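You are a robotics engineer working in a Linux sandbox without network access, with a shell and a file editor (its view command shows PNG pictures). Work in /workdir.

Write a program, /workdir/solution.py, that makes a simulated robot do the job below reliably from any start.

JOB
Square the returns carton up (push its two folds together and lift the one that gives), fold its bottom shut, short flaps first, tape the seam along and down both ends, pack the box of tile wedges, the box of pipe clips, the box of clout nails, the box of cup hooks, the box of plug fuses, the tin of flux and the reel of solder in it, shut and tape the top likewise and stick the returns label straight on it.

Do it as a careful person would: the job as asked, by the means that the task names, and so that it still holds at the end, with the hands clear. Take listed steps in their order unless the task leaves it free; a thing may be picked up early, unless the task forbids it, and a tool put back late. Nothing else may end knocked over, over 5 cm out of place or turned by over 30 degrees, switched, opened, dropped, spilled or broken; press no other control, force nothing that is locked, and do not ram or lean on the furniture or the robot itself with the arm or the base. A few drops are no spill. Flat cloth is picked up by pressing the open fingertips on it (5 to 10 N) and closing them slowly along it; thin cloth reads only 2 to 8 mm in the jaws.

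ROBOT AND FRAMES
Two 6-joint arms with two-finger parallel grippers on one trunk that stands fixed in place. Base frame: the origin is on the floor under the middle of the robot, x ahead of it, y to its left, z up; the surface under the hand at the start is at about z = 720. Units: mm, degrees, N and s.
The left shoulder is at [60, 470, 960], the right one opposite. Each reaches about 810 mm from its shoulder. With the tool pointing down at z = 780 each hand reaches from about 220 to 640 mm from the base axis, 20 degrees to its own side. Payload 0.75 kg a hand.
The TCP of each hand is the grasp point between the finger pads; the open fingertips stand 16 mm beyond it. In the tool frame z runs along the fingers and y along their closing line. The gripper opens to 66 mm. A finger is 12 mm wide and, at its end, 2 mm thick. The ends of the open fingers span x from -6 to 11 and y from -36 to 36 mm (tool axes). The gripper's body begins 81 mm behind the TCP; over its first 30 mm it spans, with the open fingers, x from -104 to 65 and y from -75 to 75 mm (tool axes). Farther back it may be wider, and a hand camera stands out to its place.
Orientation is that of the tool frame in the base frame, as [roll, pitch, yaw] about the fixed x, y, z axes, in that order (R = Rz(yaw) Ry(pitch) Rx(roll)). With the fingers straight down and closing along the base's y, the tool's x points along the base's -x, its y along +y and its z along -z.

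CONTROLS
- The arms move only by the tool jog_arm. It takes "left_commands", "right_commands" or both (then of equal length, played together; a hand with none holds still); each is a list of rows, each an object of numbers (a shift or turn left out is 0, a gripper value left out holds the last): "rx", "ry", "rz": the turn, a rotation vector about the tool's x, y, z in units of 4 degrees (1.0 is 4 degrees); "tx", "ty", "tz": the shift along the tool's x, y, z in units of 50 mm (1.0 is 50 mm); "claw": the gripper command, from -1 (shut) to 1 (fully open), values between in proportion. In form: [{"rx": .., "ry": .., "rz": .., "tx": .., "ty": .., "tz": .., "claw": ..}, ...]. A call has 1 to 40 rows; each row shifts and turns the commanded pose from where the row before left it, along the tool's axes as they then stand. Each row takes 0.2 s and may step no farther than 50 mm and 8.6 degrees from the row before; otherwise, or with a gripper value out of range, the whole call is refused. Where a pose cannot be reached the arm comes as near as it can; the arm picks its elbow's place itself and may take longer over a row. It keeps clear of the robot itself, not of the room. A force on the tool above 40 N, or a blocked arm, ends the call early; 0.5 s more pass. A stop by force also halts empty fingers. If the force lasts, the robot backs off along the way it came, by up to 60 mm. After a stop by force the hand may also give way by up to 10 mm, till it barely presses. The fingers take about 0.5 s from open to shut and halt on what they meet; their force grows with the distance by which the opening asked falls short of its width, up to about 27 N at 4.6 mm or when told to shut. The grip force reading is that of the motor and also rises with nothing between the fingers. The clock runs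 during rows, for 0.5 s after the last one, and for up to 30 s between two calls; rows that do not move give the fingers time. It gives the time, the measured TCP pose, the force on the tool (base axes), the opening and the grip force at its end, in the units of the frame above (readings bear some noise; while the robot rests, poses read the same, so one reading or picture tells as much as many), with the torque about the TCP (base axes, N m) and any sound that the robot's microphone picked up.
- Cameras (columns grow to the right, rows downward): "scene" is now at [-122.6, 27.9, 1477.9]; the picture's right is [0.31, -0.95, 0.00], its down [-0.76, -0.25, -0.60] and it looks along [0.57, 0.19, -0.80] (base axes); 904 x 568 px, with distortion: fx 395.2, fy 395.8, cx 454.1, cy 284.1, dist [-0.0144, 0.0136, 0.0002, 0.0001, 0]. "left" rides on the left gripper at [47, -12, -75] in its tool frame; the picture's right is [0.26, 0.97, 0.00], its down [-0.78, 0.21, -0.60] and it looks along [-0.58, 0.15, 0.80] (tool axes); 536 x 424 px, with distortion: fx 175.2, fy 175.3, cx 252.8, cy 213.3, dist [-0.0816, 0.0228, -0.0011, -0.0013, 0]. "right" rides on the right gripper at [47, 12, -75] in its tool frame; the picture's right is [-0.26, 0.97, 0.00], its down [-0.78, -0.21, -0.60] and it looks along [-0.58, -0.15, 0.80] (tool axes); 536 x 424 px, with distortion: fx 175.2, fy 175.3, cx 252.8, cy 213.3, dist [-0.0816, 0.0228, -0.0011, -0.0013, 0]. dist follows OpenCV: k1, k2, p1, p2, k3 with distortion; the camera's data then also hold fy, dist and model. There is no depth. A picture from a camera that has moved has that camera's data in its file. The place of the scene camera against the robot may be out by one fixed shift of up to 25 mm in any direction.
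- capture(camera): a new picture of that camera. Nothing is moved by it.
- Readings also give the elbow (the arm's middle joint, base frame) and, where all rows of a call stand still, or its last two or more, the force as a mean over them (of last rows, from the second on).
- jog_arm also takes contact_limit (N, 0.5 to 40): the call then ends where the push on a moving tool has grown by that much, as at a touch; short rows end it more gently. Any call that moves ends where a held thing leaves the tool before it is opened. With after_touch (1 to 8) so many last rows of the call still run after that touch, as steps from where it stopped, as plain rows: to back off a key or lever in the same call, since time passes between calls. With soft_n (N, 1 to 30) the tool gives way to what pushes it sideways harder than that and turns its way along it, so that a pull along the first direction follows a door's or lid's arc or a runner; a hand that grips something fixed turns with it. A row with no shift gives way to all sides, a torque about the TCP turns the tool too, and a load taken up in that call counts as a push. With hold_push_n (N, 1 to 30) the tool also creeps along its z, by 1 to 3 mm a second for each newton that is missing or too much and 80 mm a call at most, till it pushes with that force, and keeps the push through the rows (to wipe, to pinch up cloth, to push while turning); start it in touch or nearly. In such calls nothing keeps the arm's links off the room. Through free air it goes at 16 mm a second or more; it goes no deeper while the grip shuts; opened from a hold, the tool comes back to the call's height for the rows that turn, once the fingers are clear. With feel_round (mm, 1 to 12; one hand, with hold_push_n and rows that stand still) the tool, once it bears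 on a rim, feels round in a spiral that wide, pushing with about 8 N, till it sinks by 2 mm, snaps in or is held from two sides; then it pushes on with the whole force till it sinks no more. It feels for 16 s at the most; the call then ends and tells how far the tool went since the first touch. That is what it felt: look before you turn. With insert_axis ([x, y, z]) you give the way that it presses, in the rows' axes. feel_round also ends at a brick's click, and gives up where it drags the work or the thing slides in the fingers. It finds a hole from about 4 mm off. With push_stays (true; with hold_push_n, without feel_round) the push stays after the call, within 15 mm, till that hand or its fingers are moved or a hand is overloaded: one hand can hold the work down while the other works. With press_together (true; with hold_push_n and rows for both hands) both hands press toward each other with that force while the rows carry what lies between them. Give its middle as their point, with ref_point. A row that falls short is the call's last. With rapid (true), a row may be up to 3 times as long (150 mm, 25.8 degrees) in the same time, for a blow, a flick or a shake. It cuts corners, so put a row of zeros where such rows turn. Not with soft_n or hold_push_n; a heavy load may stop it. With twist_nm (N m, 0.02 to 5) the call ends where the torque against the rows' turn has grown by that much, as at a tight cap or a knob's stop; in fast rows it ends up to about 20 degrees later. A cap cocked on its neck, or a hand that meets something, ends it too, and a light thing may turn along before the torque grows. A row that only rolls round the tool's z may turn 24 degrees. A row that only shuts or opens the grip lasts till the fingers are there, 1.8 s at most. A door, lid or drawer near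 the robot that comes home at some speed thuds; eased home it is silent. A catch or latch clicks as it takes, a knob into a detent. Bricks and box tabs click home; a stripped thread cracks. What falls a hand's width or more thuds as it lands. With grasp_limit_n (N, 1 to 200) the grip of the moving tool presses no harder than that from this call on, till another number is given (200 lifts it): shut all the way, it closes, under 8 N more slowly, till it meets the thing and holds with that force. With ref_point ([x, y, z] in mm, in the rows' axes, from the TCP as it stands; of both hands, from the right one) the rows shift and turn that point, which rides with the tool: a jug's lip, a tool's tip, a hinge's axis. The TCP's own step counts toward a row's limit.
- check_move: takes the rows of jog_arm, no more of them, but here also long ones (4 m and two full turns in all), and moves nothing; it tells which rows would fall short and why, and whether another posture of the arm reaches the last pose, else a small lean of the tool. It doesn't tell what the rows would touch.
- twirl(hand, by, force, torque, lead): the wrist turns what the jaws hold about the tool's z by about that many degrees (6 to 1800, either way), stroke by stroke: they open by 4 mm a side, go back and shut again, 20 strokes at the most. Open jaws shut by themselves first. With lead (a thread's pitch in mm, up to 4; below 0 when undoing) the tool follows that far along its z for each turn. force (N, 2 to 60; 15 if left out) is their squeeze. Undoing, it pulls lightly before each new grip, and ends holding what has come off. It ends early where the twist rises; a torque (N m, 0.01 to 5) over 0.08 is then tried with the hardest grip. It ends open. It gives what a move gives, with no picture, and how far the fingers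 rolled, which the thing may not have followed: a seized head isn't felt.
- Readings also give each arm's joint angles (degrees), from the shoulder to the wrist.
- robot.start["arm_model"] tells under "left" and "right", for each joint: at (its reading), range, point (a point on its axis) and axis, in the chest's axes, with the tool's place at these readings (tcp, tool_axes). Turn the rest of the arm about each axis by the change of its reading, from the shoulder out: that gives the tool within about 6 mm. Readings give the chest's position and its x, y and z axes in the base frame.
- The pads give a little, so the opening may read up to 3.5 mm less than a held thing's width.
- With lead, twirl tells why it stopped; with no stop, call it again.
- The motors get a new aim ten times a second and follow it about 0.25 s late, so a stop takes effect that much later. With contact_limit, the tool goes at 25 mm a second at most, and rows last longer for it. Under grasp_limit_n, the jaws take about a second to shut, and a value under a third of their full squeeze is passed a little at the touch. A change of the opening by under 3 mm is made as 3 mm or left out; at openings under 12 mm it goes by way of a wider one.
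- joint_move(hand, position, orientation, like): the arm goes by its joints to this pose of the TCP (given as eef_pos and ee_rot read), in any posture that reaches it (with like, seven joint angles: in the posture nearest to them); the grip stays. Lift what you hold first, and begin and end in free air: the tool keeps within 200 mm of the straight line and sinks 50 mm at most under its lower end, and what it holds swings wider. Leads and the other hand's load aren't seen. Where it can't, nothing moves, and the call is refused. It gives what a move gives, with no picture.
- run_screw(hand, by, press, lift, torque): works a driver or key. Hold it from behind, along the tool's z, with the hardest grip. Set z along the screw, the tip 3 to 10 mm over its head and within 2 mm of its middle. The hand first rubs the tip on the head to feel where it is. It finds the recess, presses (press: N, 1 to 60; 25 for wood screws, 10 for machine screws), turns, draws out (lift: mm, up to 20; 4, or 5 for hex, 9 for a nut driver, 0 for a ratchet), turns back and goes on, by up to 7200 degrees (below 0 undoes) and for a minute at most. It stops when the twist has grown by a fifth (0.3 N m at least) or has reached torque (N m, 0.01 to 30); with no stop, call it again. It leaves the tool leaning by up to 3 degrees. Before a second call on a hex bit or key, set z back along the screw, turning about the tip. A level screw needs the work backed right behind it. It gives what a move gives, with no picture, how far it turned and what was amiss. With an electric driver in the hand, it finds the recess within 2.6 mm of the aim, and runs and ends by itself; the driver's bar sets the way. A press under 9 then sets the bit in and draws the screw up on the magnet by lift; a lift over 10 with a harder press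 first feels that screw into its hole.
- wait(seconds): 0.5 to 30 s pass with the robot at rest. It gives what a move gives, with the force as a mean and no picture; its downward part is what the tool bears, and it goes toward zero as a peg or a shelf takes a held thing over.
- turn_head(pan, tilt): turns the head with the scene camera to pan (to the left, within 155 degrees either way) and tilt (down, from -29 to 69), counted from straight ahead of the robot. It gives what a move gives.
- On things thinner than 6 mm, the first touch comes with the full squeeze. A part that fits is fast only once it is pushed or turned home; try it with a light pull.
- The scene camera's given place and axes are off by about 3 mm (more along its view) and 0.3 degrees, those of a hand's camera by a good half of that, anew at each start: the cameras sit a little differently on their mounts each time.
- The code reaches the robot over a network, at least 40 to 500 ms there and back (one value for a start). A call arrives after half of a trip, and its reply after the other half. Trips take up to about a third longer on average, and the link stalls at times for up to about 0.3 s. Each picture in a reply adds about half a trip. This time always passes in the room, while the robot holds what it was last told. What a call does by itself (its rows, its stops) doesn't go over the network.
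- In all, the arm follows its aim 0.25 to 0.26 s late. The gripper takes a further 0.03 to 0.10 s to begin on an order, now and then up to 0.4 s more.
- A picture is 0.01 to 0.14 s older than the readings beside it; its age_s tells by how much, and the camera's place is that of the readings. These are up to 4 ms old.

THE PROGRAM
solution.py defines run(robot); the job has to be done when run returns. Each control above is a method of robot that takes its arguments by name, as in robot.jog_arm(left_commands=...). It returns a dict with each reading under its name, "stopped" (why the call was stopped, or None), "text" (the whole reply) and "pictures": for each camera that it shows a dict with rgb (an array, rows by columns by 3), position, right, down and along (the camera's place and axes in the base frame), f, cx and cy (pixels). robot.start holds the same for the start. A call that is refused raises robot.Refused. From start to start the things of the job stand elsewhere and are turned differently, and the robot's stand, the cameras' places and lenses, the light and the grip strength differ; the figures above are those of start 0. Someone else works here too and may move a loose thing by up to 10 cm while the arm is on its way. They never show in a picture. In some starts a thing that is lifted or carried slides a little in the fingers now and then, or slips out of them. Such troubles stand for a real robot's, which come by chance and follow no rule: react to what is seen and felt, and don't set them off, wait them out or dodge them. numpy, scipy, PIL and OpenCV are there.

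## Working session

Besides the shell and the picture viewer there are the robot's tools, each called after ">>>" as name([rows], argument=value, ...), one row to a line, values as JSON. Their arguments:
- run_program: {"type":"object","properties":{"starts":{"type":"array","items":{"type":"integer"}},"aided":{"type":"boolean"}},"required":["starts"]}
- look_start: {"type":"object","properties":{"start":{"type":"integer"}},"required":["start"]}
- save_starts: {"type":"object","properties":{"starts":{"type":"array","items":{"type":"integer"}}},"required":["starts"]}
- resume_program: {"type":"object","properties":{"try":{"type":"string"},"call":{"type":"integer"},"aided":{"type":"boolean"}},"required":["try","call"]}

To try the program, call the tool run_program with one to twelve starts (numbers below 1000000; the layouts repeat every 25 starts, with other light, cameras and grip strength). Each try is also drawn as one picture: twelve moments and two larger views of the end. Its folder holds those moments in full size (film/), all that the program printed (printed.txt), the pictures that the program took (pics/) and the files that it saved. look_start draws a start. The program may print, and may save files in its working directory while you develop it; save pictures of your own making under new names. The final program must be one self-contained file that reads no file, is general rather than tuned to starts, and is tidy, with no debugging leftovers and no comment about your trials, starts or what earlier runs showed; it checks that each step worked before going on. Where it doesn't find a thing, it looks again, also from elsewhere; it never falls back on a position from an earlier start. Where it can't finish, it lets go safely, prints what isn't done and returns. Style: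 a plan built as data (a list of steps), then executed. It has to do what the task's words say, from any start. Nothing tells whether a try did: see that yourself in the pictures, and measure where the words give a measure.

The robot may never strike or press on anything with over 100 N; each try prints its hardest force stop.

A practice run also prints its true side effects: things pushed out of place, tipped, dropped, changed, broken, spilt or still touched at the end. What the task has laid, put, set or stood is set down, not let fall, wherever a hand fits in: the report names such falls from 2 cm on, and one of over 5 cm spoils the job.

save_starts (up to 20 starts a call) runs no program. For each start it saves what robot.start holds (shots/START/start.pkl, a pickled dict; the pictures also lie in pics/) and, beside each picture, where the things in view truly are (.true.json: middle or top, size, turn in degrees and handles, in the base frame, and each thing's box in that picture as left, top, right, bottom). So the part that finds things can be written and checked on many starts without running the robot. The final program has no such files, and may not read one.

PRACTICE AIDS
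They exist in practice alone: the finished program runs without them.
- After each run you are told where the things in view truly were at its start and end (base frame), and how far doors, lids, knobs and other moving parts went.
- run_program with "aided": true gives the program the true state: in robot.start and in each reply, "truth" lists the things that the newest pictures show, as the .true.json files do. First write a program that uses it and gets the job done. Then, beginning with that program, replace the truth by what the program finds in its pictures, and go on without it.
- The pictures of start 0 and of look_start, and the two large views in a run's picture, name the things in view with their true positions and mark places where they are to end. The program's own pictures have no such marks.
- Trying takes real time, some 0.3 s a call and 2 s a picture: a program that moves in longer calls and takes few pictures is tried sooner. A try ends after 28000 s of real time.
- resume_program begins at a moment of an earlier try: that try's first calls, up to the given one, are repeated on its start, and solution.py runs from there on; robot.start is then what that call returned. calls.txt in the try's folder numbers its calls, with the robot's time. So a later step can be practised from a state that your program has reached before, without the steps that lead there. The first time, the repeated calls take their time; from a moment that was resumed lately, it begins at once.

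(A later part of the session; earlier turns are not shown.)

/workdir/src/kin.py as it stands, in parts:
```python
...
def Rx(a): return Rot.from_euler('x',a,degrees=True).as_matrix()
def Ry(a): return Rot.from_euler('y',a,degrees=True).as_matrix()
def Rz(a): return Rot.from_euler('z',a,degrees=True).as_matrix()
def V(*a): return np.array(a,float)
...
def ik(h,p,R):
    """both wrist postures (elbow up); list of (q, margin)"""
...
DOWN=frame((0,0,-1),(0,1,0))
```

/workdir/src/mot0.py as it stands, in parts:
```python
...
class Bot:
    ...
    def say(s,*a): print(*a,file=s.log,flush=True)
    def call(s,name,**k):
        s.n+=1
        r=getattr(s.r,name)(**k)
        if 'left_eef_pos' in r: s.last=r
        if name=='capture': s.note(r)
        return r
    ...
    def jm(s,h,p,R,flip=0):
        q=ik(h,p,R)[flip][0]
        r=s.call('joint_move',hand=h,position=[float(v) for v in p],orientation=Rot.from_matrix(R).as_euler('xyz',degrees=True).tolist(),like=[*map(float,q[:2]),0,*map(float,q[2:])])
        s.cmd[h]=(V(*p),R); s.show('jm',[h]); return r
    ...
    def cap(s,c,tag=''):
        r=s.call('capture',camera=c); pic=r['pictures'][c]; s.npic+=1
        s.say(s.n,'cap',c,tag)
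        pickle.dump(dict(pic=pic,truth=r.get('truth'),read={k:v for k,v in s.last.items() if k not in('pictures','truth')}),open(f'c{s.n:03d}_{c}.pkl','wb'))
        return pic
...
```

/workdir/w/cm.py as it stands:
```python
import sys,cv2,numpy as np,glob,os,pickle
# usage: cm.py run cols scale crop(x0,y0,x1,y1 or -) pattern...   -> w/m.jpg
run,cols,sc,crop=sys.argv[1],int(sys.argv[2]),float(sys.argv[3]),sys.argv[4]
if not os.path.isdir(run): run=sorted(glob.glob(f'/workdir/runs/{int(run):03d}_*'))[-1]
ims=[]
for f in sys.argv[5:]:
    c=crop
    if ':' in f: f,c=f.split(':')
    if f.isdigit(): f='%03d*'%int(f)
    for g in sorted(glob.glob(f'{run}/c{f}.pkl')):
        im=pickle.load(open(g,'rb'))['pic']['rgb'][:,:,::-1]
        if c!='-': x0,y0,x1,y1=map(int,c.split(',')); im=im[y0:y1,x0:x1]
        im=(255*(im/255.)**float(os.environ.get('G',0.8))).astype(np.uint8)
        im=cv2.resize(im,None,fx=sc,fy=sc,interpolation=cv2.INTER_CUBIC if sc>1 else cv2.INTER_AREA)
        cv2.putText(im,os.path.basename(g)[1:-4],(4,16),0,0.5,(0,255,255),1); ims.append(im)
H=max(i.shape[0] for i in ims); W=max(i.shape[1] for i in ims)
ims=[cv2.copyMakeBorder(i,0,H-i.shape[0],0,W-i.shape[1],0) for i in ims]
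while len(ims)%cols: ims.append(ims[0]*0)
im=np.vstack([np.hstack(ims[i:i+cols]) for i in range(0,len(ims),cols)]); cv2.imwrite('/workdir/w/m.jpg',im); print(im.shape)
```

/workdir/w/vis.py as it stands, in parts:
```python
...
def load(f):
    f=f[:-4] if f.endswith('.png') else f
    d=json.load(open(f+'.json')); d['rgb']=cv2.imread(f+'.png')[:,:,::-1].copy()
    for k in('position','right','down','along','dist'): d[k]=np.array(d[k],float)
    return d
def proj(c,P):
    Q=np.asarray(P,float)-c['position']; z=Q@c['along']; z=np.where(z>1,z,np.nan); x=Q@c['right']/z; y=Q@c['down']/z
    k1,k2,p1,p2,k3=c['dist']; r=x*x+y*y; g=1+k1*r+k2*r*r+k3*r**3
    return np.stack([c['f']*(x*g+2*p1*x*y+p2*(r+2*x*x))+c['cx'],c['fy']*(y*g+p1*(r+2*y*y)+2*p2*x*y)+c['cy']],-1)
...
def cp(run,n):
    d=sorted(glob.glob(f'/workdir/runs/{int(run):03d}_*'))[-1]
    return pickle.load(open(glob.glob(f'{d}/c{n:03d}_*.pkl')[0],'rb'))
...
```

```bash
cd /workdir; sed 's/ C \[.*gun/ gun/' runs/017_start7/log.txt | grep -v " cap " | grep -v "^ *C " | sed 's/| q.* r / r /' | cut -c1-150; G=0.65 python3 w/cm.py 17 3 1.1 0,0,536,320 '*left'
```

```text
1 jm L 300,449,996 e 0,-1,-4 F 3,0,1 w 66  r 0,1,0 T -0.0 0.1 0.1
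2 jm R 300,-449,996 e 0,1,-4 F 4,1,1 w 66  r 0,1,0 T 0.0 0.1 -0.0
4 go R 383,-542,832 e 1,1,0 F 0,0,2 w 66  r 0,0,1 T 0.0 0.0 0.0
5 go R 381,-543,750 e -2,1,-2 F -1,0,2 w 50  r 0,0,0 T -0.1 0.1 0.0
6 settle R 379,-543,749 e -5,2,-5 F -1,0,0 w 50  r 0,1,0 T 0.1 -0.1 0.0
7 settle R 380,-543,750 e -7,3,-7 F -1,0,-2 w 50  r 0,2,0 T -0.0 0.0 -0.1
    gun [424.0, -522.0, 749.0] y5.0 t0 h[[332.0, -547.0, 749.0]] rw=2 btf=0
9 grip R 381,-544,750 e -7,1,-6 F -1,-1,0 w 22  r 0,1,0 T 0.1 -0.0 0.0
    gun [423.0, -511.0, 749.0] y5.0 t0 h[[331.0, -536.0, 749.0]] rw=2 rtf=-0
    gun [423.0, -511.0, 749.0] y5.0 t0 h[[331.0, -536.0, 749.0]] rw=2 rtf=-0
12 pitch R 379,-543,756 e -35,-2,-74 F 0,-1,-2 w 22  r 2,-20,-1 T -0.1 -0.3 -0.1
    gun [418.0, -511.0, 753.0] y6.0 t1 h[[327.0, -537.0, 754.0]] rw=2 rtf=-0
    gun [418.0, -511.0, 753.0] y6.0 t1 h[[327.0, -538.0, 755.0]] rw=2 rtf=-0
15 go R 345,-543,848 e -69,-2,-81 F 3,-1,-6 w 22  r 2,-20,0 T -0.1 0.2 -0.0
    gun [382.0, -515.0, 842.0] y6.0 t3 h[[291.0, -543.0, 846.0]] rw=2 btf=0 rbf=-0
    gun [382.0, -515.0, 842.0] y6.0 t3 h[[291.0, -543.0, 847.0]] rw=2 btf=0 rbf=-0
18 go R 291,-314,1006 e -127,-12,-80 F 3,0,-4 w 22  r 1,-19,1 T 0.0 0.3 0.1
    gun [323.0, -314.0, 976.0] y-19.0 t79 h[[253.0, -296.0, 1039.0]] btf=0
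    gun [323.0, -314.0, 976.0] y-19.0 t79 h[[253.0, -296.0, 1039.0]] btf=0
[  -4.28996406 -422.42386889 1406.35015227] [(array([ -98.99479629,  -37.82158408,  105.31397219, -149.67987573,
        135.27992774,  157.69308118]), -9.279927741135111), (array([ -98.99479629,  -37.82158408,  105.31397219,   30.32012427,
       -135.27992774,  -22.30691882]), -30.27992774113511)]
23 go R 251,-140,1045 e -147,-18,-91 F -1,-2,-6 w 22  r 1,-20,0 T 0.1 0.3 0.1
24 go L 404,-18,911 e -4,2,-7 F -3,2,2 w 66  r 1,0,-1 T -0.1 0.0 -0.1
    fbf=0 lbf=0 lw=2 bbf=0 bw=178 ltf=0 gun [286.0, -140.0, 1020.0] y-18.0 t79 h[[214.0, -121.0, 1079.0]] btf=0 ftf=0
26 go L 403,-49,910 e -5,1,-8 F -2,3,1 w 66  r 1,0,0 T -0.0 -0.0 -0.1
    fbf=0 lbf=0 lw=2 bbf=0 bw=178 ltf=0 gun [286.0, -139.0, 1020.0] y-18.0 t79 h[[214.0, -121.0, 1079.0]] btf=0 ftf=0
go left row 3 [369.10756633 -63.14391669 918.        ] q [  60.80383449   38.75702275  103.86084061 -176.47304849   52.67025276
   -2.14045725]
go left row 3 [451.38438037 -50.80239459 918.        ]
29 go L 376,50,880 e -4,0,-20 F 3,-6,-1 w 66  r 1,1,0 T -0.1 -0.0 0.0
30 go L 388,-16,760 e -2,4,-10 F -3,3,2 w 0  r 1,0,0 T 0.1 -0.0 0.0
31 go L 392,-22,744 e 2,-2,14 F -7,10,22 w 0  r 0,0,0 T 0.2 0.3 -0.1
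32 go R 351,-271,904 e -86,-8,-64 F -3,0,-1 w 22  r 2,-19,0 T -0.1 0.3 -0.0
    fbf=0 lbf=0 lw=2 bbf=0 ltf=0 gun [382.0, -264.0, 887.0] y-13.0 t83 h[[303.0, -249.0, 937.0]] ftf=0
    fbf=0 lbf=0 lw=2 bbf=0 ltf=0 gun [382.0, -264.0, 887.0] y-13.0 t83 h[[303.0, -249.0, 937.0]] ftf=0
35 go R 368,-268,874 e -69,-5,-54 F -4,0,6 w 22  r 1,-25,2 T -0.2 -0.8 0.0
    fbf=0 lbf=0 lw=2 bw=178 ltf=0 gun [399.0, -259.0, 866.0] y-11.0 t82 h[[312.0, -245.0, 903.0]] ftf=0
37 go R 371,-267,864 e -66,-4,-53 F -2,-1,7 w 23  r 1,-25,2 T -0.2 -0.8 0.1
    fbf=0 lbf=0 lw=2 bw=178 ltf=0 gun [402.0, -259.0, 859.0] y-13.0 t80 h[[314.0, -242.0, 891.0]] ftf=0
39 go R 374,-266,856 e -63,-3,-52 F -2,1,6 w 24  r 0,-25,2 T -0.3 -0.9 0.1
    fbf=0 lbf=0 lw=2 bw=178 ltf=0 gun [405.0, -258.0, 854.0] y-14.0 t78 h[[315.0, -240.0, 880.0]] ftf=0
41 go R 360,-268,852 e -57,-6,-60 F 3,0,4 w 24  r 0,-26,2 T -0.2 -0.9 0.1
    fbf=0 lbf=0 lw=2 bw=178 ltf=0 gun [391.0, -261.0, 852.0] y-15.0 t78 h[[301.0, -241.0, 877.0]] ftf=0
43 go R 333,-268,842 e -53,-6,-70 F 2,0,5 w 24  r 0,-27,2 T -0.3 -0.9 0.1
    fbf=0 lbf=0 lw=2 bbf=0 ltf=0 gun [364.0, -262.0, 846.0] y-16.0 t77 h[[273.0, -240.0, 865.0]] ftf=0
45 go R 305,-268,832 e -51,-6,-81 F 4,0,5 w 25  r 0,-27,2 T -0.4 -1.1 0.1
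    fbf=0 lbf=0 lw=2 bbf=0 ltf=0 gun [336.0, -262.0, 839.0] y-17.0 t77 h[[245.0, -239.0, 853.0]] ftf=0
47 go R 286,-267,824 e -40,-5,-88 F 3,1,5 w 26  r 0,-28,2 T -0.4 -1.1 0.1
    fbf=0 lbf=0 lw=2 bbf=0 ltf=0 gun [317.0, -262.0, 834.0] y-18.0 t76 h[[226.0, -237.0, 844.0]] ftf=0
49 go R 286,-268,824 e -11,-5,-88 F 4,1,6 w 26  r 0,-28,2 T -0.4 -1.1 0.1
    fbf=0 lbf=0 lw=2 bbf=0 ltf=0 gun [317.0, -262.0, 834.0] y-18.0 t76 h[[226.0, -238.0, 844.0]] ftf=0
51 go R 286,-268,824 e 9,-5,-133 F 3,0,6 w 26  r 0,-28,2 T -0.4 -1.1 0.1
    fbf=0 lbf=0 lw=2 bbf=0 ltf=0 gun [317.0, -262.0, 834.0] y-18.0 t76 h[[225.0, -238.0, 844.0]] ftf=0
53 go R 285,-268,824 e 95,-5,-141 F 2,0,5 w 26  r 0,-8,2 T -0.4 -1.1 0.1
    fbf=0 lbf=0 lw=2 bbf=0 ltf=0 gun [316.0, -263.0, 834.0] y-18.0 t76 h[[225.0, -238.0, 844.0]] ftf=0
    fbf=0 lbf=0 lw=2 bbf=0 ltf=0 gun [316.0, -263.0, 834.0] y-18.0 t76 h[[225.0, -238.0, 844.0]] ftf=0
56 go R 333,-266,845 e -11,-3,-161 F 1,0,1 w 26  r 0,-48,7 T -0.2 -0.2 0.1
      STOP row 11 (right hand): the arm was blocked; cmd is now the measured one
    fbf=0 lbf=0 lw=2 bbf=0 ltf=0 gun [363.0, -262.0, 845.0] y-22.0 t67 h[[275.0, -234.0, 866.0]] ftf=0
58 go R 365,-262,877 e -68,0,-47 F 1,-1,0 w 22  r 3,-63,11 T -0.2 -0.1 0.0
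      STOP row 9 (right hand): the arm was blocked; cmd is now the measured one
    fbf=0 lbf=0 lw=2 bw=178 ltf=0 gun [390.0, -269.0, 859.0] y-46.0 t50 h[[324.0, -221.0, 907.0]] ftf=0
60 go R 443,-263,883 e -2,-1,-4 F -5,0,-3 w 22  r 0,0,0 T 0.1 -0.1 -0.1
    fbf=0 lbf=0 lw=2 bw=178 ltf=0 gun [425.0, -283.0, 843.0] y-131.0 t65 h[[465.0, -223.0, 905.0]] ftf=0
    fbf=0 lbf=0 lw=2 bw=178 ltf=0 gun [425.0, -283.0, 843.0] y-131.0 t65 h[[465.0, -223.0, 905.0]] ftf=0
(352, 1770, 3)
```

View /workdir/w/m.jpg

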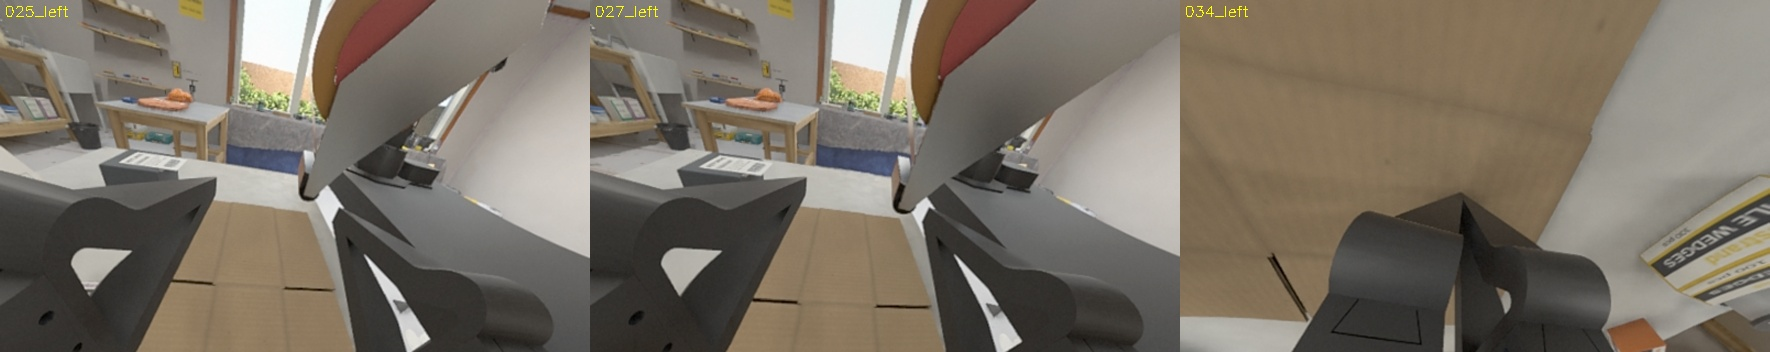

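```bash
cd /workdir; python3 - <<'E'
import pickle
f=open('runs/017_start7/rec.pk','rb')
while True:
    try: d=pickle.load(f)
    except EOFError: break
    if d['n'] in(9,12,53): print(d['n'],d['read']['stopped'],d['read']['text'][:900]); print(d['cmd']['right'][0]); print([k for k in d['read']])
E
sed -n 8,16p runs/017_start7/calls.txt; grep "^12 \|^9 \|^7 " runs/017_start7/log.txt
```

```text
9 None t: 12.6
left_eef_pos: [299.1, 449.6, 995.8]
left_ee_rot: [180.0, -1.1, -179.9]
left_contact_force: [1.5, 0.0, 1.7]
left_mean force: [1.98, -0.46, 0.54]
left_torque: [-0.01, 0.05, 0.02]
left_gripper_width: 66.0
left_grasp_force: 0.1
left_joint angles: [4.9, -20.4, 0.0, 123.2, 0.1, 78.4, 4.9]
left_elbow: [12.0, 473.9, 1262.0]
right_eef_pos: [381.0, -544.3, 750.2]
right_ee_rot: [179.9, 24.6, -175.3]
right_contact_force: [-0.9, -0.9, -0.1]
right_mean force: [-0.73, -0.27, -0.15]
right_torque: [0.06, -0.02, 0.04]
right_gripper_width: 21.8
right_grasp_force: 33.3
right_joint angles: [-18.8, 21.1, 0.0, 141.8, 119.7, 11.0, -141.7]
right_elbow: [215.0, -523.0, 1219.0]
right joints allow a turn about the tool's z of: [320.0, -30.0]
chest position: [0.2, 0.0, 959.9]
chest axes: [[1.0, 0.0, 0.0], [0.0, 1.0, 0.0], [0.0, 0.0, 1.0]]
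head pan, tilt: [-20.0, 50.0]
[ 387.84182304 -545.5243107   756.68923361]
['stopped', 'text', 't', 'left_eef_pos', 'left_ee_rot', 'left_contact_force', 'left_mean force', 'left_torque', 'left_gripper_width', 'left_grasp_force', 'left_joint angles', 'left_elbow', 'right_eef_pos', 'right_ee_rot', 'right_contact_force', 'right_mean force', 'right_torque', 'right_gripper_width', 'right_grasp_force', 'right_joint angles', 'right_elbow', "right joints allow a turn about the tool's z of", 'chest position', 'chest axes', 'head pan, tilt']
12 None t: 14.8
left_eef_pos: [299.0, 449.6, 995.8]
left_ee_rot: [180.0, -1.1, -179.9]
left_contact_force: [1.2, -0.1, -0.4]
left_torque: [0.0, 0.07, 0.0]
left_gripper_width: 66.0
left_grasp_force: 0.1
left_joint angles: [4.8, -20.4, 0.0, 123.2, 0.1, 78.4, 4.9]
left_elbow: [12.0, 473.9, 1262.0]
right_eef_pos: [379.1, -543.0, 755.5]
right_ee_rot: [179.3, 20.2, -175.9]
right_contact_force: [0.5, -1.2, -2.4]
right_torque: [-0.08, -0.34, -0.08]
right_gripper_width: 21.8
right_grasp_force: 33.0
right_joint angles: [-17.8, 19.4, 0.0, 139.6, 73.7, 8.4, -94.3]
right_elbow: [209.1, -517.9, 1223.1]
right hand out of reach, approached as far as the arm can: row 2 (row 2: the arm can't take that pose from this posture; short by 4.0 mm and 2.0 degrees)
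right joints allow a turn about the tool's z of: [270.0, -80.0]
chest position: [0.2, 0.0, 959.9]
chest axes: [[1.0, 0.0, 0.0], [0.0, 1.0, 0.0], [0.0, 0.0, 1.
[ 413.74104192 -540.84858549  829.02945752]
['stopped', 'text', 't', 'left_eef_pos', 'left_ee_rot', 'left_contact_force', 'left_torque', 'left_gripper_width', 'left_grasp_force', 'left_joint angles', 'left_elbow', 'right_eef_pos', 'right_ee_rot', 'right_contact_force', 'right_torque', 'right_gripper_width', 'right_grasp_force', 'right_joint angles', 'right_elbow', 'right hand out of reach, approached as far as the arm can', "right joints allow a turn about the tool's z of", 'chest position', 'chest axes', 'head pan, tilt']
53 None t: 63.6
left_eef_pos: [392.7, -22.7, 743.6]
left_ee_rot: [-179.5, 0.6, 179.8]
left_contact_force: [-2.9, 5.2, 20.5]
left_torque: [0.19, 0.25, -0.04]
left_gripper_width: 0.0
left_grasp_force: 23.8
left_joint angles: [56.0, 68.4, 0.0, 35.4, -0.2, 75.5, 55.8]
left_elbow: [228.1, 219.9, 1014.9]
right_eef_pos: [285.1, -267.5, 824.2]
right_ee_rot: [110.1, -26.1, 143.2]
right_contact_force: [2.5, 0.5, 4.7]
right_torque: [-0.42, -1.14, 0.09]
right_gripper_width: 26.0
right_grasp_force: 32.7
right_joint angles: [13.9, 33.7, 0.0, 160.7, 133.9, 81.8, -73.4]
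right_elbow: [269.9, -418.1, 1177.2]
right hand out of reach, approached as far as the arm can: row 1 (row 1: the arm would meet the robot's body; short by 7.0 mm and 1.0 degrees)
right joints allow a turn about the tool's z of: [0.0, -100.0]
chest position: [-0.1, 0.2, 959.9]
chest axes: [[1.0, 0.0, 0.0004], [0.0, 1.0, -0.0002], [-0.0004, 0.000
[ 189.6831128  -262.29037573  965.34170351]
['stopped', 'text', 't', 'left_eef_pos', 'left_ee_rot', 'left_contact_force', 'left_torque', 'left_gripper_width', 'left_grasp_force', 'left_joint angles', 'left_elbow', 'right_eef_pos', 'right_ee_rot', 'right_contact_force', 'right_torque', 'right_gripper_width', 'right_grasp_force', 'right_joint angles', 'right_elbow', 'right hand out of reach, approached as far as the arm can', "right joints allow a turn about the tool's z of", 'chest position', 'chest axes', 'head pan, tilt']
8 11.4 s capture
9 12.6 s jog_arm
10 12.9 s capture
11 13.2 s capture
12 14.8 s jog_arm
13 15.1 s capture
14 15.4 s capture
15 17.7 s jog_arm
16 17.9 s capture
7 settle R 380,-543,750 e -7,3,-7 F -1,0,-2 w 50 | q -19,21,142,119,11,-141 r 0,2,0 T -0.0 0.0 -0.1
9 grip R 381,-544,750 e -7,1,-6 F -1,-1,0 w 22 | q -19,21,142,120,11,-142 r 0,1,0 T 0.1 -0.0 0.0
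12 pitch R 379,-543,756 e -35,-2,-74 F 0,-1,-2 w 22 | q -18,19,140,74,8,-94 r 2,-20,-1 T -0.1 -0.3 -0.1
```

```bash
cd /workdir
python3 - <<'E'
exec(open('/workdir/w/vis.py').read())
d=cp(17,25); print(d['truth'] if not isinstance(d['truth'],dict) else d['truth'].keys())
d=cp(17,34); print(d['truth'])
import json
print(open('/workdir/shots/7/pics/000_left.true.json').read()[:1500].replace('\n','').replace('  ',''))
E
```

```text
[{'name': 'box of tile wedges', 'centre': [391.0, 173.0, 738.0], 'size': [75.0, 50.0, 36.0], 'yaw': -16.0, 'tilt': 0, 'foot_top_z': [720.0, 756.0]}, {'name': 'returns carton inside', 'top': [345.0, -75.0, 808.0], 'size': [228.0, 158.0], 'yaw': -90.0}, {'name': 'box of clout nails', 'centre': [556.0, 247.0, 736.0], 'size': [70.0, 45.0, 32.0], 'yaw': 45.0, 'tilt': 0, 'foot_top_z': [720.0, 752.0]}, {'name': 'box of plug fuses', 'centre': [572.0, -89.0, 731.0], 'size': [60.0, 40.0, 22.0], 'yaw': -177.0, 'tilt': 0, 'foot_top_z': [720.0, 742.0]}, {'name': 'tin of flux', 'centre': [621.0, 72.0, 737.0], 'size': [52.0, 52.0, 34.0], 'yaw': -66.0, 'tilt': 0, 'foot_top_z': [720.0, 754.0]}, {'name': 'reel of solder', 'centre': [452.0, 312.0, 734.0], 'size': [52.0, 52.0, 28.0], 'yaw': -78.0, 'tilt': 0, 'foot_top_z': [720.0, 748.0]}, {'name': 'returns label', 'centre': [615.0, -395.0, 795.0], 'size': [76.0, 114.0, 0.0], 'yaw': -90.0, 'tilt': 0, 'foot_top_z': [794.0, 796.0]}, {'name': 'red tape gun', 'centre': [286.0, -140.0, 1020.0], 'size': [307.0, 125.0, 58.0], 'yaw': -18.0, 'tilt': 79, 'foot_top_z': [860.0, 1180.0], 'handles': [[214.0, -121.0, 1079.0]]}, {'name': 'returns carton left wall', 'centre': [390.0, -40.0, 729.0], 'moves': 'turns', 'axis': [-1.0, 0.0, 0.0], 'pivot': [390.0, -125.0, 730.0], 'now': 2.0, 'shut_open': [90.0, 0.0]}, {'name': 'returns carton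 left top flap', 'centre': [480.0, -40.0, 729.0], 'handles': [[515.0, -40.0, 729.0]], 'moves': 'turns', 'axis': [0.0, 1.0, -0.03], 'pivot': [437.0, -40.0, 729.0], 'now': 0.0, 'shut_open': [90.0, 0.0]}, {'name': 'returns carton left bottom flap', 'centre': [300.0, -40.0, 729.0], 'handles': [[265.0, -67.0, 730.0]], 'moves': 'turns', 'axis': [0.0, -1.0, 0.03], 'pivot': [343.0, -40.0, 729.0], 'now': 0.0, 'shut_open': [90.0, 0.0]}, {'name': 'returns carton front top flap', 'centre': [484.0, -75.0, 722.0], 'handles': [[519.0, -75.0, 722.0]], 'moves': 'turns', 'axis': [0.0, -1.0, 0.0], 'pivot': [441.0, -75.0, 722.0], 'now': 0.0, 'shut_open': [90.0, 0.0]}, {'name': 'returns carton front bottom flap', 'centre': [296.0, -75.0, 722.0], 'handles': [[261.0, -36.0, 722.0]], 'moves': 'turns', 'axis': [0.0, 1.0, 0.0], 'pivot': [339.0, -75.0, 722.0], 'now': 0.0, 'shut_open': [90.0, 0.0]}, {'name': 'returns carton back wall', 'centre': [390.0, -245.0, 732.0], 'moves': 'turns', 'axis': [-1.0, 0.0, 0.0], 'pivot': [390.0, -365.0, 730.0], 'now': 178.0, 'shut_open': [90.0, 0.0]}, {'name': 'returns carton back top flap', 'centre': [484.0, -245.0, 732.0], 'handles': [[519.0, -245.0, 732.0]], 'moves': 'turns', 'axis': [0.0, 1.0, 0.0], 'pivot': [441.0, -245.0, 732.0], 'now': 0.0, 'shut_open': [90.0, 0.0]}, {'name': 'returns carton back bottom flap', 'centre': [296.0, -245.0, 732.0], 'handles': [[261.0, -284.0, 732.0]], 'moves': 'turns', 'axis': [0.0, -1.0, 0.0], 'pivot': [339.0, -245.0, 732.0], 'now': 0.0, 'shut_open': [90.0, 0.0]}]
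[{'name': 'box of tile wedges', 'centre': [391.0, 173.0, 738.0], 'size': [75.0, 50.0, 36.0], 'yaw': -16.0, 'tilt': 0, 'foot_top_z': [720.0, 756.0]}, {'name': 'returns carton inside', 'top': [349.0, -81.0, 808.0], 'size': [228.0, 158.0], 'yaw': -90.0}, {'name': 'box of pipe clips', 'centre': [247.0, 144.0, 737.0], 'size': [75.0, 48.0, 34.0], 'yaw': -10.0, 'tilt': 0, 'foot_top_z': [720.0, 754.0]}, {'name': 'box of clout nails', 'centre': [556.0, 247.0, 736.0], 'size': [70.0, 45.0, 32.0], 'yaw': 45.0, 'tilt': 0, 'foot_top_z': [720.0, 752.0]}, {'name': 'box of cup hooks', 'centre': [244.0, 295.0, 734.0], 'size': [70.0, 45.0, 28.0], 'yaw': -54.0, 'tilt': 0, 'foot_top_z': [720.0, 748.0]}, {'name': 'box of plug fuses', 'centre': [572.0, -89.0, 731.0], 'size': [60.0, 40.0, 22.0], 'yaw': -177.0, 'tilt': 0, 'foot_top_z': [720.0, 742.0]}, {'name': 'tin of flux', 'centre': [621.0, 72.0, 737.0], 'size': [52.0, 52.0, 34.0], 'yaw': -66.0, 'tilt': 0, 'foot_top_z': [720.0, 754.0]}, {'name': 'reel of solder', 'centre': [452.0, 312.0, 734.0], 'size': [52.0, 52.0, 28.0], 'yaw': -78.0, 'tilt': 0, 'foot_top_z': [720.0, 748.0]}, {'name': 'returns label', 'centre': [615.0, -395.0, 795.0], 'size': [76.0, 114.0, 0.0], 'yaw': -90.0, 'tilt': 0, 'foot_top_z': [794.0, 796.0]}, {'name': 'returns carton left wall', 'centre': [394.0, -46.0, 728.0], 'moves': 'turns', 'axis': [-1.0, 0.0, 0.0], 'pivot': [394.0, -131.0, 730.0], 'now': 2.0, 'shut_open': [90.0, 0.0]}, {'name': 'red tape gun', 'centre': [382.0, -264.0, 887.0], 'size': [307.0, 125.0, 58.0], 'yaw': -13.0, 'tilt': 83, 'foot_top_z': [734.0, 1039.0], 'handles': [[303.0, -249.0, 937.0]]}, {'name': 'returns carton left bottom flap', 'centre': [304.0, -46.0, 728.0], 'handles': [[269.0, -73.0, 729.0]], 'moves': 'turns', 'axis': [0.0, -1.0, 0.04], 'pivot':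 [347.0, -46.0, 728.0], 'now': 0.0, 'shut_open': [90.0, 0.0]}, {'name': 'returns carton left top flap', 'centre': [484.0, -47.0, 728.0], 'handles': [[519.0, -47.0, 728.0]], 'moves': 'turns', 'axis': [0.0, 1.0, -0.04], 'pivot': [441.0, -46.0, 728.0], 'now': 0.0, 'shut_open': [90.0, 0.0]}, {'name': 'returns carton front bottom flap', 'centre': [300.0, -81.0, 722.0], 'handles': [[265.0, -42.0, 722.0]], 'moves': 'turns', 'axis': [0.0, 1.0, 0.0], 'pivot': [343.0, -81.0, 722.0], 'now': 0.1, 'shut_open': [90.0, 0.0]}, {'name': 'returns carton front top flap', 'centre': [488.0, -82.0, 722.0], 'handles': [[523.0, -82.0, 722.0]], 'moves': 'turns', 'axis': [0.0, -1.0, 0.0], 'pivot': [445.0, -82.0, 722.0], 'now': 0.1, 'shut_open': [90.0, 0.0]}, {'name': 'returns carton back bottom flap', 'centre': [300.0, -251.0, 732.0], 'handles': [[265.0, -290.0, 732.0]], 'moves': 'turns', 'axis': [0.0, -1.0, 0.0], 'pivot': [343.0, -251.0, 732.0], 'now': 0.0, 'shut_open': [90.0, 0.0]}]
{"time_s": 0.0, "things": [{"name": "returns carton", "centre": [390.0, -75.0, 722.0], "size": [240.0, 101.0, 4.0], "yaw": -90.0, "tilt": 0, "foot_top_z": [720.0, 723.0], "box": [150, 84, 161, 141]}, {"name": "box of tile wedges", "centre": [391.0, 173.0, 738.0], "size": [75.0, 50.0, 36.0], "yaw": -16.0, "tilt": 0, "foot_top_z": [720.0, 756.0], "box": [199, 102, 237, 151]}, {"name": "returns carton inside", "top": [345.0, -75.0, 808.0], "size": [228.0, 158.0], "yaw": -90.0}, {"name": "box of pipe clips", "centre": [247.0, 144.0, 737.0], "size": [75.0, 48.0, 34.0], "yaw": -10.0, "tilt": 0, "foot_top_z": [720.0, 754.0], "box": [187, -17, 228, 67]}, {"name": "box of clout nails", "centre": [556.0, 247.0, 736.0], "size": [70.0, 45.0, 32.0], "yaw": 45.0, "tilt": 0, "foot_top_z": [720.0, 752.0], "box": [226, 182, 256, 213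]}, {"name": "box of cup hooks", "centre": [244.0, 295.0, 734.0], "size": [70.0, 45.0, 28.0], "yaw": -54.0, "tilt": 0, "foot_top_z": [720.0, 748.0], "box": [271, 24, 320, 78]}, {"name": "box of plug fuses", "centre": [572.0, -89.0, 731.0], "size": [60.0, 40.0, 22.0], "yaw": -177.0, "tilt": 0, "foot_top_z": [720.0, 742.0]}, {"name": "tin of flux", "centre": [621.0, 72.0, 737.0], "size": [52.0, 52.0, 34.0], "yaw": -66.0, "tilt": 0, "foot_top_z": [720.0, 754.0], "box": [174, 204, 185, 221]}, {"name": "reel of solder", "centre": [452.0, 312.0, 734.0], "size": [52.0, 52.0, 28.0], "yaw": -78.0, "tilt": 0, "foot_top_z": [720.0, 748.0], "box": [263, 151, 287, 177]}, {"name
```

```bash
cd /workdir; cat > w/boxfit.py <<'E'
exec(open('/workdir/w/vis.py').read())
from scipy.optimize import least_squares
import itertools,pickle
def corners(t):
    s=np.array(t['size'])/2
    if 'tin' in t['name'] or 'reel' in t['name']:
        a=np.linspace(0,6.283,24); P=np.array([[s[0]*np.cos(x),s[0]*np.sin(x),z] for x in a for z in(-s[2],s[2])])
    else: P=np.array(list(itertools.product(*[(-a,a) for a in s])))
    return P@Rz(t['yaw']).T+t['centre']
def moved(c,x):
    d=dict(c); A=Rot.from_rotvec(x[3:],degrees=True).as_matrix(); d['position']=c['position']+x[:3]
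    for k in('right','down','along'): d[k]=A@c[k]
    return d
for st in range(0,25):
  out=f'{st:2d}'
  for cam in('scene','left','right'):
    c=load(f'/workdir/shots/{st}/pics/000_{cam}'); T=[t for t in json.load(open(f'/workdir/shots/{st}/pics/000_{cam}.true.json'))['things'] if 'box' in t and (t['name'].startswith('box') or t['name'] in('returns carton','returns label'))]
    H,W=c['rgb'].shape[:2]; T=[t for t in T if min(t['box'])>0 and t['box'][2]<W and t['box'][3]<H]
    if len(T)<3: out+=f' | {cam[0]} -'; continue
    def res(x):
        d=moved(c,x); r=[]
        for t in T: u=proj(d,corners(t)); r+=list(np.r_[u.min(0),u.max(0)]-t['box'])
        return np.nan_to_num(np.r_[r,x[:3]/60])
    s=least_squares(res,np.zeros(6),loss='soft_l1'); x=s.x
    out+=f" | {cam[0]} n{len(T)} d{x[:3].round().astype(int).tolist()} r{x[3:].round(1).tolist()} e{np.abs(res(np.zeros(6))).mean():.1f}>{np.abs(s.fun).mean():.1f}"
  print(out)
E
python3 w/boxfit.py
```

```text
 0 | s n5 d[0, 13, -17] r[0.1, -0.5, -0.0] e2.8>0.8 | l n4 d[-5, 3, 4] r[-1.3, 0.3, 0.2] e3.8>1.2 | r n3 d[4, 1, 5] r[-2.0, 0.3, 2.7] e3.8>0.2
 1 | s n6 d[-11, 4, -9] r[-0.0, 0.1, 0.2] e4.2>0.5 | l n5 d[15, 280, -37] r[-39.8, 2.0, -0.6] e9.9>3.6 | r n4 d[-11, 13, -16] r[-2.4, -4.6, -0.6] e9.0>1.3
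 2 | s n6 d[-5, 13, -10] r[-1.2, -0.6, -0.2] e1.9>0.8 | l n5 d[-2, -1, -1] r[-0.2, 0.4, 3.1] e2.3>0.5 | r n3 d[12, -1, -2] r[-3.9, -2.3, -1.4] e18.7>1.6
 3 | s n7 d[22, -6, 16] r[0.0, 1.5, 0.4] e2.5>2.0 | l n6 d[-14, 146, 5] r[-21.2, -1.4, 0.3] e7.9>4.1 | r n3 d[1, -6, 3] r[1.2, 1.8, -0.8] e4.9>1.7
 4 | s n6 d[-17, 17, -11] r[-0.6, -0.7, -0.1] e4.7>1.9 | l n3 d[-14, 167, -165] r[-44.0, -3.0, -0.3] e48.1>5.5 | r n4 d[-30, 7, -22] r[-1.3, -4.4, -3.0] e8.0>4.7
 5 | s n6 d[2, -9, -3] r[0.0, 0.3, 0.0] e3.1>0.3 | l n6 d[3, 64, 3] r[-9.8, -0.3, -0.9] e7.3>3.3 | r n3 d[-19, -8, -11] r[0.9, -3.7, 0.2] e4.1>3.4
 6 | s n6 d[5, 8, -17] r[-0.8, -0.4, 0.1] e1.9>0.6 | l n5 d[14, 54, 8] r[-13.6, 5.2, 2.0] e31.4>7.2 | r -
 7 | s n6 d[-8, -8, -9] r[0.4, 0.4, 0.3] e3.8>1.1 | l n4 d[35, 264, -32] r[-34.4, 4.3, -3.7] e15.1>4.8 | r n4 d[-16, -9, -19] r[-1.0, -5.7, -1.2] e12.7>4.2
 8 | s n6 d[22, -17, 14] r[0.4, 1.4, 0.8] e1.5>0.5 | l n5 d[10, 55, 13] r[-8.6, -0.8, -2.9] e8.2>1.3 | r -
 9 | s n6 d[3, 0, -19] r[0.0, -0.7, 0.1] e1.1>0.5 | l n5 d[-29, 202, -55] r[-38.9, -0.0, 4.3] e86.7>5.3 | r n3 d[5, 7, 7] r[1.3, -0.0, -0.5] e6.3>3.6
10 | s n6 d[9, 1, -3] r[-0.2, 0.2, 0.0] e0.9>0.3 | l n6 d[77, 88, 28] r[-15.9, 11.8, -0.5] e14.2>5.1 | r n4 d[6, -6, 4] r[0.2, 3.2, -0.7] e4.9>2.2
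11 | s n6 d[6, -18, -5] r[0.7, 0.7, 0.6] e3.0>0.7 | l n3 d[27, 4, -7] r[-1.0, 4.1, 2.6] e2.5>0.4 | r n3 d[-5, 8, -5] r[-3.2, -3.7, 1.5] e6.2>2.4
12 | s n6 d[9, -18, -3] r[0.2, 0.5, 0.1] e2.9>0.4 | l n4 d[60, 206, -107] r[-36.4, 15.6, 4.6] e30.3>5.6 | r n3 d[4, -20, 2] r[1.3, 1.2, 1.6] e4.3>1.7
13 | s n6 d[10, -14, -9] r[0.1, 0.5, -0.0] e4.3>0.8 | l n6 d[-15, 57, 6] r[-13.1, 0.2, 0.3] e16.6>1.6 | r -
14 | s n6 d[1, -5, -1] r[0.4, 0.4, 0.7] e2.8>0.5 | l n5 d[-8, 183, -20] r[-29.1, -0.8, 3.3] e14.1>5.2 | r n4 d[-10, -1, -2] r[1.6, -0.9, -4.8] e6.9>2.0
15 | s n6 d[-3, 6, -11] r[-0.4, -0.3, 0.4] e2.0>0.8 | l n5 d[13, -5, 9] r[1.8, 0.4, 4.0] e5.5>0.4 | r -
16 | s n6 d[-6, -9, -16] r[0.8, -0.5, 0.0] e2.3>1.6 | l n5 d[-4, 4, -2] r[-3.1, 0.6, 0.4] e5.4>0.8 | r n4 d[10, -5, 17] r[1.1, -0.5, 0.4] e10.8>6.1
17 | s n6 d[-7, 18, 5] r[-1.1, 0.2, -0.0] e3.2>1.5 | l n3 d[19, 92, 8] r[-17.2, 3.1, 0.1] e45.3>9.1 | r n4 d[-2, -8, 10] r[3.1, 3.9, -0.6] e13.2>4.6
18 | s n6 d[5, -10, -8] r[0.1, 0.2, 0.0] e3.6>1.5 | l n5 d[6, 3, 1] r[3.1, -0.7, -1.9] e5.8>0.3 | r -
19 | s n6 d[14, -14, -1] r[0.3, 0.6, 0.4] e2.9>1.0 | l - | r n3 d[-3, 2, -3] r[-1.2, -1.8, 0.7] e5.7>2.3
20 | s n6 d[-5, 0, -7] r[-0.1, 0.3, 0.1] e4.0>1.5 | l n5 d[-9, 11, -2] r[-2.1, -2.3, 1.4] e1.8>0.4 | r n3 d[-3, -22, -2] r[4.4, -0.8, 0.5] e10.0>4.4
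21 | s n6 d[3, -4, -9] r[0.2, 0.1, 0.3] e1.6>0.6 | l n5 d[3, 0, 4] r[-4.8, 0.3, 3.8] e10.6>1.4 | r -
22 | s n6 d[-9, -1, -10] r[-0.1, -0.3, 0.2] e2.5>0.6 | l n4 d[53, 148, -7] r[-26.3, 11.6, 3.3] e40.8>5.2 | r n3 d[22, 14, 35] r[-2.4, 6.7, 3.1] e8.8>5.8
23 | s n6 d[-2, -9, -16] r[-0.3, -0.2, 0.6] e3.4>0.6 | l n6 d[9, 57, 8] r[-9.4, -0.0, -4.1] e7.9>1.3 | r n3 d[16, 6, 9] r[-1.5, 5.8, 0.1] e7.0>0.4
24 | s n6 d[3, -20, 0] r[1.2, 0.3, 0.7] e1.4>0.9 | l n5 d[26, 90, 6] r[-14.2, 6.8, 1.7] e10.6>1.8 | r n5 d[-28, -7, -9] r[2.1, -0.0, -0.9] e10.0>4.4
```

```bash
cd /workdir; python3 - <<'E'
import json
print([ [t['foot_top_z'][0] for t in json.load(open(f'/workdir/shots/{s}/pics/000_scene.true.json'))['things'] if t['name'].startswith('box')][0] for s in range(25)])
import pickle
for s in (0,7,12):
    d=pickle.load(open(f'/workdir/shots/{s}/start.pkl','rb')); print(d['arm_model']['right'] if s==0 else '', d['chest position'], d['pictures']['scene']['position'], d['head pan, tilt'])
E
cat > src/e6.py <<'E'
def run(robot):
    b=Bot(robot)
    b.jm('left',(300,450,1000),DOWN); b.jm('right',(300,-450,1000),DOWN)
    for pan,tilt in((-10,50),(25,45),(-40,45),(0,20)):
        b.call('turn_head',pan=pan,tilt=tilt); b.cap('scene')
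    b.call('turn_head',pan=-10,tilt=50)
    rng=np.random.default_rng(1)
    for h,s in(('left',1),('right',-1)):
        n=0
        while n<26:
            p=V(rng.uniform(300,560),s*rng.uniform(-80,450),rng.uniform(870,1050))
            big=n>=12
            R=Rz(rng.uniform(-70,70)+(180 if n%3==0 else 0))@DOWN
            R=Rx(-s*rng.uniform(-20,85 if big else 30))@Ry(rng.uniform(-50 if big else -20,20))@R
            if big: p[2]=max(p[2],930)
            sol=ik(h,p,R)
            if not sol: continue
            i=int(np.argmin([abs(a[0][3])+(1000 if a[1]<8 else 0) for a in sol]))
            if sol[i][1]<8 or (p-R[:,2]*200)[0]<200: continue
            try: b.jm(h,p,R,i)
            except robot.Refused as e: b.say('refused',e); continue
            b.cap(h); n+=1
            if n%4==0: b.cap('scene')
        b.jm(h,(300,s*450,1000),DOWN)
E
cat src/kin.py src/mot0.py src/e6.py > solution.py; python3 w/dry.py 6 | tail -30
```

```text
[720.0, 720.0, 720.0, 720.0, 720.0, 720.0, 720.0, 720.0, 720.0, 720.0, 720.0, 720.0, 720.0, 720.0, 720.0, 720.0, 720.0, 720.0, 720.0, 720.0, 720.0, 720.0, 720.0, 720.0, 720.0]
{'at': [61.96, 25.33, 0.0, 75.18, 0.0, 80.36, 61.67], 'range': [[-175.0, 175.0], [-104.0, 70.0], [0.0, 0.0], [2.0, 178.0], [-175.0, 175.0], [-105.0, 126.0], [-175.0, 175.0]], 'point': [[60.0, -470.0, -48.0], [60.0, -470.0, 0.0], [60.0, -470.0, 0.0], [145.6, -309.2, 245.7], [238.1, -135.7, 209.2], [284.3, -48.9, 191.0], [283.5, -50.3, 86.3]], 'axis': [[0.0, 0.0, 1.0], [-0.8826, 0.47, 0.0], [0.0, 0.0, 0.0], [-0.8826, 0.47, 0.0], [0.4622, 0.8678, -0.1824], [-0.8826, 0.47, -0.0001], [-0.0071, -0.0134, -0.9999]], 'slides': [False, False, False, False, False, False, False], 'tcp': [282.9, -51.6, -8.7], 'tool_axes': [[-1.0, -0.0044, 0.0063], [-0.0044, 0.9999, -0.0134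], [-0.0063, -0.0134, -0.9999]]} [0.0, -0.0, 960.2] [-122.6   27.9 1477.9] [18.3, 53.2]
 [0.2, 0.0, 959.9] [-1.0870e+02 -4.0000e-01  1.4903e+03] [-0.3, 45.6]
 [0.0, -0.0, 960.0] [-1.207e+02  5.000e-01  1.475e+03] [0.4, 55.1]
dry ok
```

>>> run_program(starts=[7,12], aided=true)

```text
start 7: the program ran to its end; ended at 185 s after 129 calls; force stops 0; side effects: none; picture: runs/018_start7/film.png
truly, at the start (base frame, mm): returns carton middle [390.0, -75.0, 722.0], turned -90.0 degrees; box of tile wedges middle [391.0, 173.0, 738.0], turned -16.0 degrees; returns carton inside top [345.0, -75.0, 808.0], turned -90.0 degrees; box of pipe clips middle [247.0, 144.0, 737.0], turned -10.0 degrees; box of clout nails middle [556.0, 247.0, 736.0], turned 45.0 degrees; box of cup hooks middle [244.0, 295.0, 734.0], turned -54.0 degrees; box of plug fuses middle [572.0, -89.0, 731.0], turned -177.0 degrees; tin of flux middle [621.0, 72.0, 737.0], turned -66.0 degrees; reel of solder middle [452.0, 312.0, 734.0], turned -78.0 degrees; returns label middle [615.0, -395.0, 795.0], turned -90.0 degrees; returns carton front bottom flap middle [296.0, -75.0, 722.0], turned to 0.0 degrees (shut 90.0, open 0.0); returns carton left bottom flap middle [300.0, -40.0, 729.0], turned to 0.0 degrees (shut 90.0, open 0.0); returns carton left wall middle [390.0, -40.0, 729.0], turned to 2.0 degrees (shut 90.0, open 0.0); returns carton back bottom flap middle [296.0, -245.0, 732.0], turned to 0.0 degrees (shut 90.0, open 0.0); returns carton back wall middle [390.0, -245.0, 732.0], turned to 178.0 degrees (shut 90.0, open 0.0); returns carton left top flap middle [480.0, -40.0, 729.0], turned to 0.0 degrees (shut 90.0, open 0.0)
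truly, at the end (base frame, mm): returns carton middle [390.0, -75.0, 722.0], turned -90.0 degrees; box of tile wedges middle [391.0, 173.0, 738.0], turned -16.0 degrees; returns carton inside top [345.0, -75.0, 808.0], turned -90.0 degrees; box of pipe clips middle [247.0, 144.0, 737.0], turned -10.0 degrees; box of clout nails middle [556.0, 247.0, 736.0], turned 45.0 degrees; box of cup hooks middle [244.0, 295.0, 734.0], turned -54.0 degrees; box of plug fuses middle [572.0, -89.0, 731.0], turned -177.0 degrees; tin of flux middle [621.0, 72.0, 737.0], turned -66.0 degrees; reel of solder middle [452.0, 312.0, 734.0], turned -78.0 degrees; returns label middle [615.0, -395.0, 795.0], turned -90.0 degrees; red tape gun middle [424.0, -523.0, 749.0], turned 5.0 degrees; returns carton right bottom flap middle [300.0, -280.0, 725.0], turned to -0.0 degrees (shut 90.0, open 0.0); returns carton back bottom flap middle [296.0, -245.0, 732.0], turned to 0.0 degrees (shut 90.0, open 0.0); returns carton back wall middle [390.0, -245.0, 732.0], turned to 178.0 degrees (shut 90.0, open 0.0); returns carton back top flap middle [484.0, -245.0, 732.0], turned to 0.0 degrees (shut 90.0, open 0.0); label feeder middle [641.0, -395.0, 757.0], turned -90.0 degrees
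truly, parts that move: returns carton front bottom flap turns from 90 (shut) to 0 (open) degrees: 0 at the start, 0 to 0 on the way, 0 at the end; returns carton left bottom flap turns from 90 (shut) to 0 (open) degrees: 0 at the start, 0 to 0 on the way, 0 at the end; returns carton left wall turns from 90 (shut) to 0 (open) degrees: 2 at the start, 2 to 2 on the way, 2 at the end; returns carton back bottom flap turns from 90 (shut) to 0 (open) degrees: 0 at the start, 0 to 0 on the way, 0 at the end; returns carton back wall turns from 90 (shut) to 0 (open) degrees: 178 at the start, 178 to 178 on the way, 178 at the end; returns carton left top flap turns from 90 (shut) to 0 (open) degrees: 0 at the start, 0 to 0 on the way, 0 at the end; returns carton back top flap turns from 90 (shut) to 0 (open) degrees: 0 at the start, 0 to 0 on the way, 0 at the end; returns carton front top flap turns from 90 (shut) to 0 (open) degrees: 0 at the start, 0 to 0 on the way, 0 at the end

start 12: the program ran to its end; ended at 206 s after 129 calls; force stops 0; side effects: none; picture: runs/018_start12/film.png
truly, at the start (base frame, mm): returns carton middle [422.0, 46.0, 722.0], turned -93.0 degrees; box of tile wedges middle [459.0, 268.0, 738.0], turned -73.0 degrees; returns carton inside top [377.0, 49.0, 808.0], turned -93.0 degrees; box of pipe clips middle [554.0, 226.0, 737.0], turned -12.0 degrees; box of clout nails middle [416.0, 372.0, 736.0], turned -121.0 degrees; box of cup hooks middle [324.0, 243.0, 734.0], turned 69.0 degrees; box of plug fuses middle [665.0, 193.0, 731.0], turned 44.0 degrees; tin of flux middle [569.0, 326.0, 737.0], turned -125.0 degrees; reel of solder middle [660.0, 293.0, 734.0], turned 88.0 degrees; returns label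 middle [693.0, -279.0, 795.0], turned -55.0 degrees; returns carton back bottom flap middle [318.0, -118.0, 732.0], turned to 0.0 degrees (shut 90.0, open 0.0); returns carton back wall middle [412.0, -124.0, 732.0], turned to 178.0 degrees (shut 90.0, open 0.0); returns carton front bottom flap middle [328.0, 52.0, 722.0], turned to 0.0 degrees (shut 90.0, open 0.0); returns carton left bottom flap middle [334.0, 86.0, 729.0], turned to 0.0 degrees (shut 90.0, open 0.0); returns carton left wall middle [424.0, 81.0, 729.0], turned to 2.0 degrees (shut 90.0, open 0.0); returns carton back top flap middle [505.0, -129.0, 732.0], turned to 0.0 degrees (shut 90.0, open 0.0)
truly, at the end (base frame, mm): box of tile wedges middle [459.0, 268.0, 738.0], turned -73.0 degrees; returns carton inside top [377.0, 49.0, 808.0], turned -93.0 degrees; box of pipe clips middle [554.0, 226.0, 737.0], turned -12.0 degrees; box of clout nails middle [416.0, 372.0, 736.0], turned -121.0 degrees; box of cup hooks middle [324.0, 243.0, 734.0], turned 69.0 degrees; box of plug fuses middle [665.0, 193.0, 731.0], turned 44.0 degrees; tin of flux middle [569.0, 326.0, 737.0], turned -125.0 degrees; reel of solder middle [660.0, 293.0, 734.0], turned 88.0 degrees; returns label middle [693.0, -279.0, 795.0], turned -55.0 degrees; red tape gun middle [445.0, -342.0, 749.0], turned -7.0 degrees; returns carton right bottom flap middle [320.0, -153.0, 725.0], turned to -0.0 degrees (shut 90.0, open 0.0); returns carton right wall middle [410.0, -159.0, 725.0], turned to 2.0 degrees (shut 90.0, open 0.0); returns carton back bottom flap middle [318.0, -118.0, 732.0], turned to 0.0 degrees (shut 90.0, open 0.0); returns carton back wall middle [412.0, -124.0, 732.0], turned to 178.0 degrees (shut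 90.0, open 0.0)
truly, parts that move: returns carton back bottom flap turns from 90 (shut) to 0 (open) degrees: 0 at the start, 0 to 0 on the way, 0 at the end; returns carton back wall turns from 90 (shut) to 0 (open) degrees: 178 at the start, 178 to 178 on the way, 178 at the end; returns carton front bottom flap turns from 90 (shut) to 0 (open) degrees: 0 at the start, 0 to 0 on the way, 0 at the end; returns carton left bottom flap turns from 90 (shut) to 0 (open) degrees: 0 at the start, 0 to 0 on the way, 0 at the end; returns carton left wall turns from 90 (shut) to 0 (open) degrees: 2 at the start, 2 to 2 on the way, 2 at the end; returns carton back top flap turns from 90 (shut) to 0 (open) degrees: 0 at the start, 0 to 0 on the way, 0 at the end; returns carton left top flap turns from 90 (shut) to 0 (open) degrees: 0 at the start, 0 to 0 on the way, 0 at the end; returns carton front top flap turns from 90 (shut) to 0 (open) degrees: 0 at the start, 0 to 0 on the way, 0 at the end
```

```bash
cd /workdir; python3 -c "import cv2; print(cv2.__version__, hasattr(cv2,'SIFT_create'))"; python3 -c "import scipy,numpy; print(scipy.__version__,numpy.__version__)"; which gcc g++ cc; python3 -c "import mujoco" ; G=0.8 python3 w/cm.py runs/018_start12 5 0.66 - '0[1-5]*left' '*0_scene:0,0,536,424' | tail -1
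```

```text
4.12.0 True
1.16.1 2.3.5
(1400, 1770, 3)which: no gcc in (/usr/local/sbin:/usr/local/bin:/usr/sbin:/usr/bin:/sbin:/bin)
which: no g++ in (/usr/local/sbin:/usr/local/bin:/usr/sbin:/usr/bin:/sbin:/bin)
which: no cc in (/usr/local/sbin:/usr/local/bin:/usr/sbin:/usr/bin:/sbin:/bin)
```

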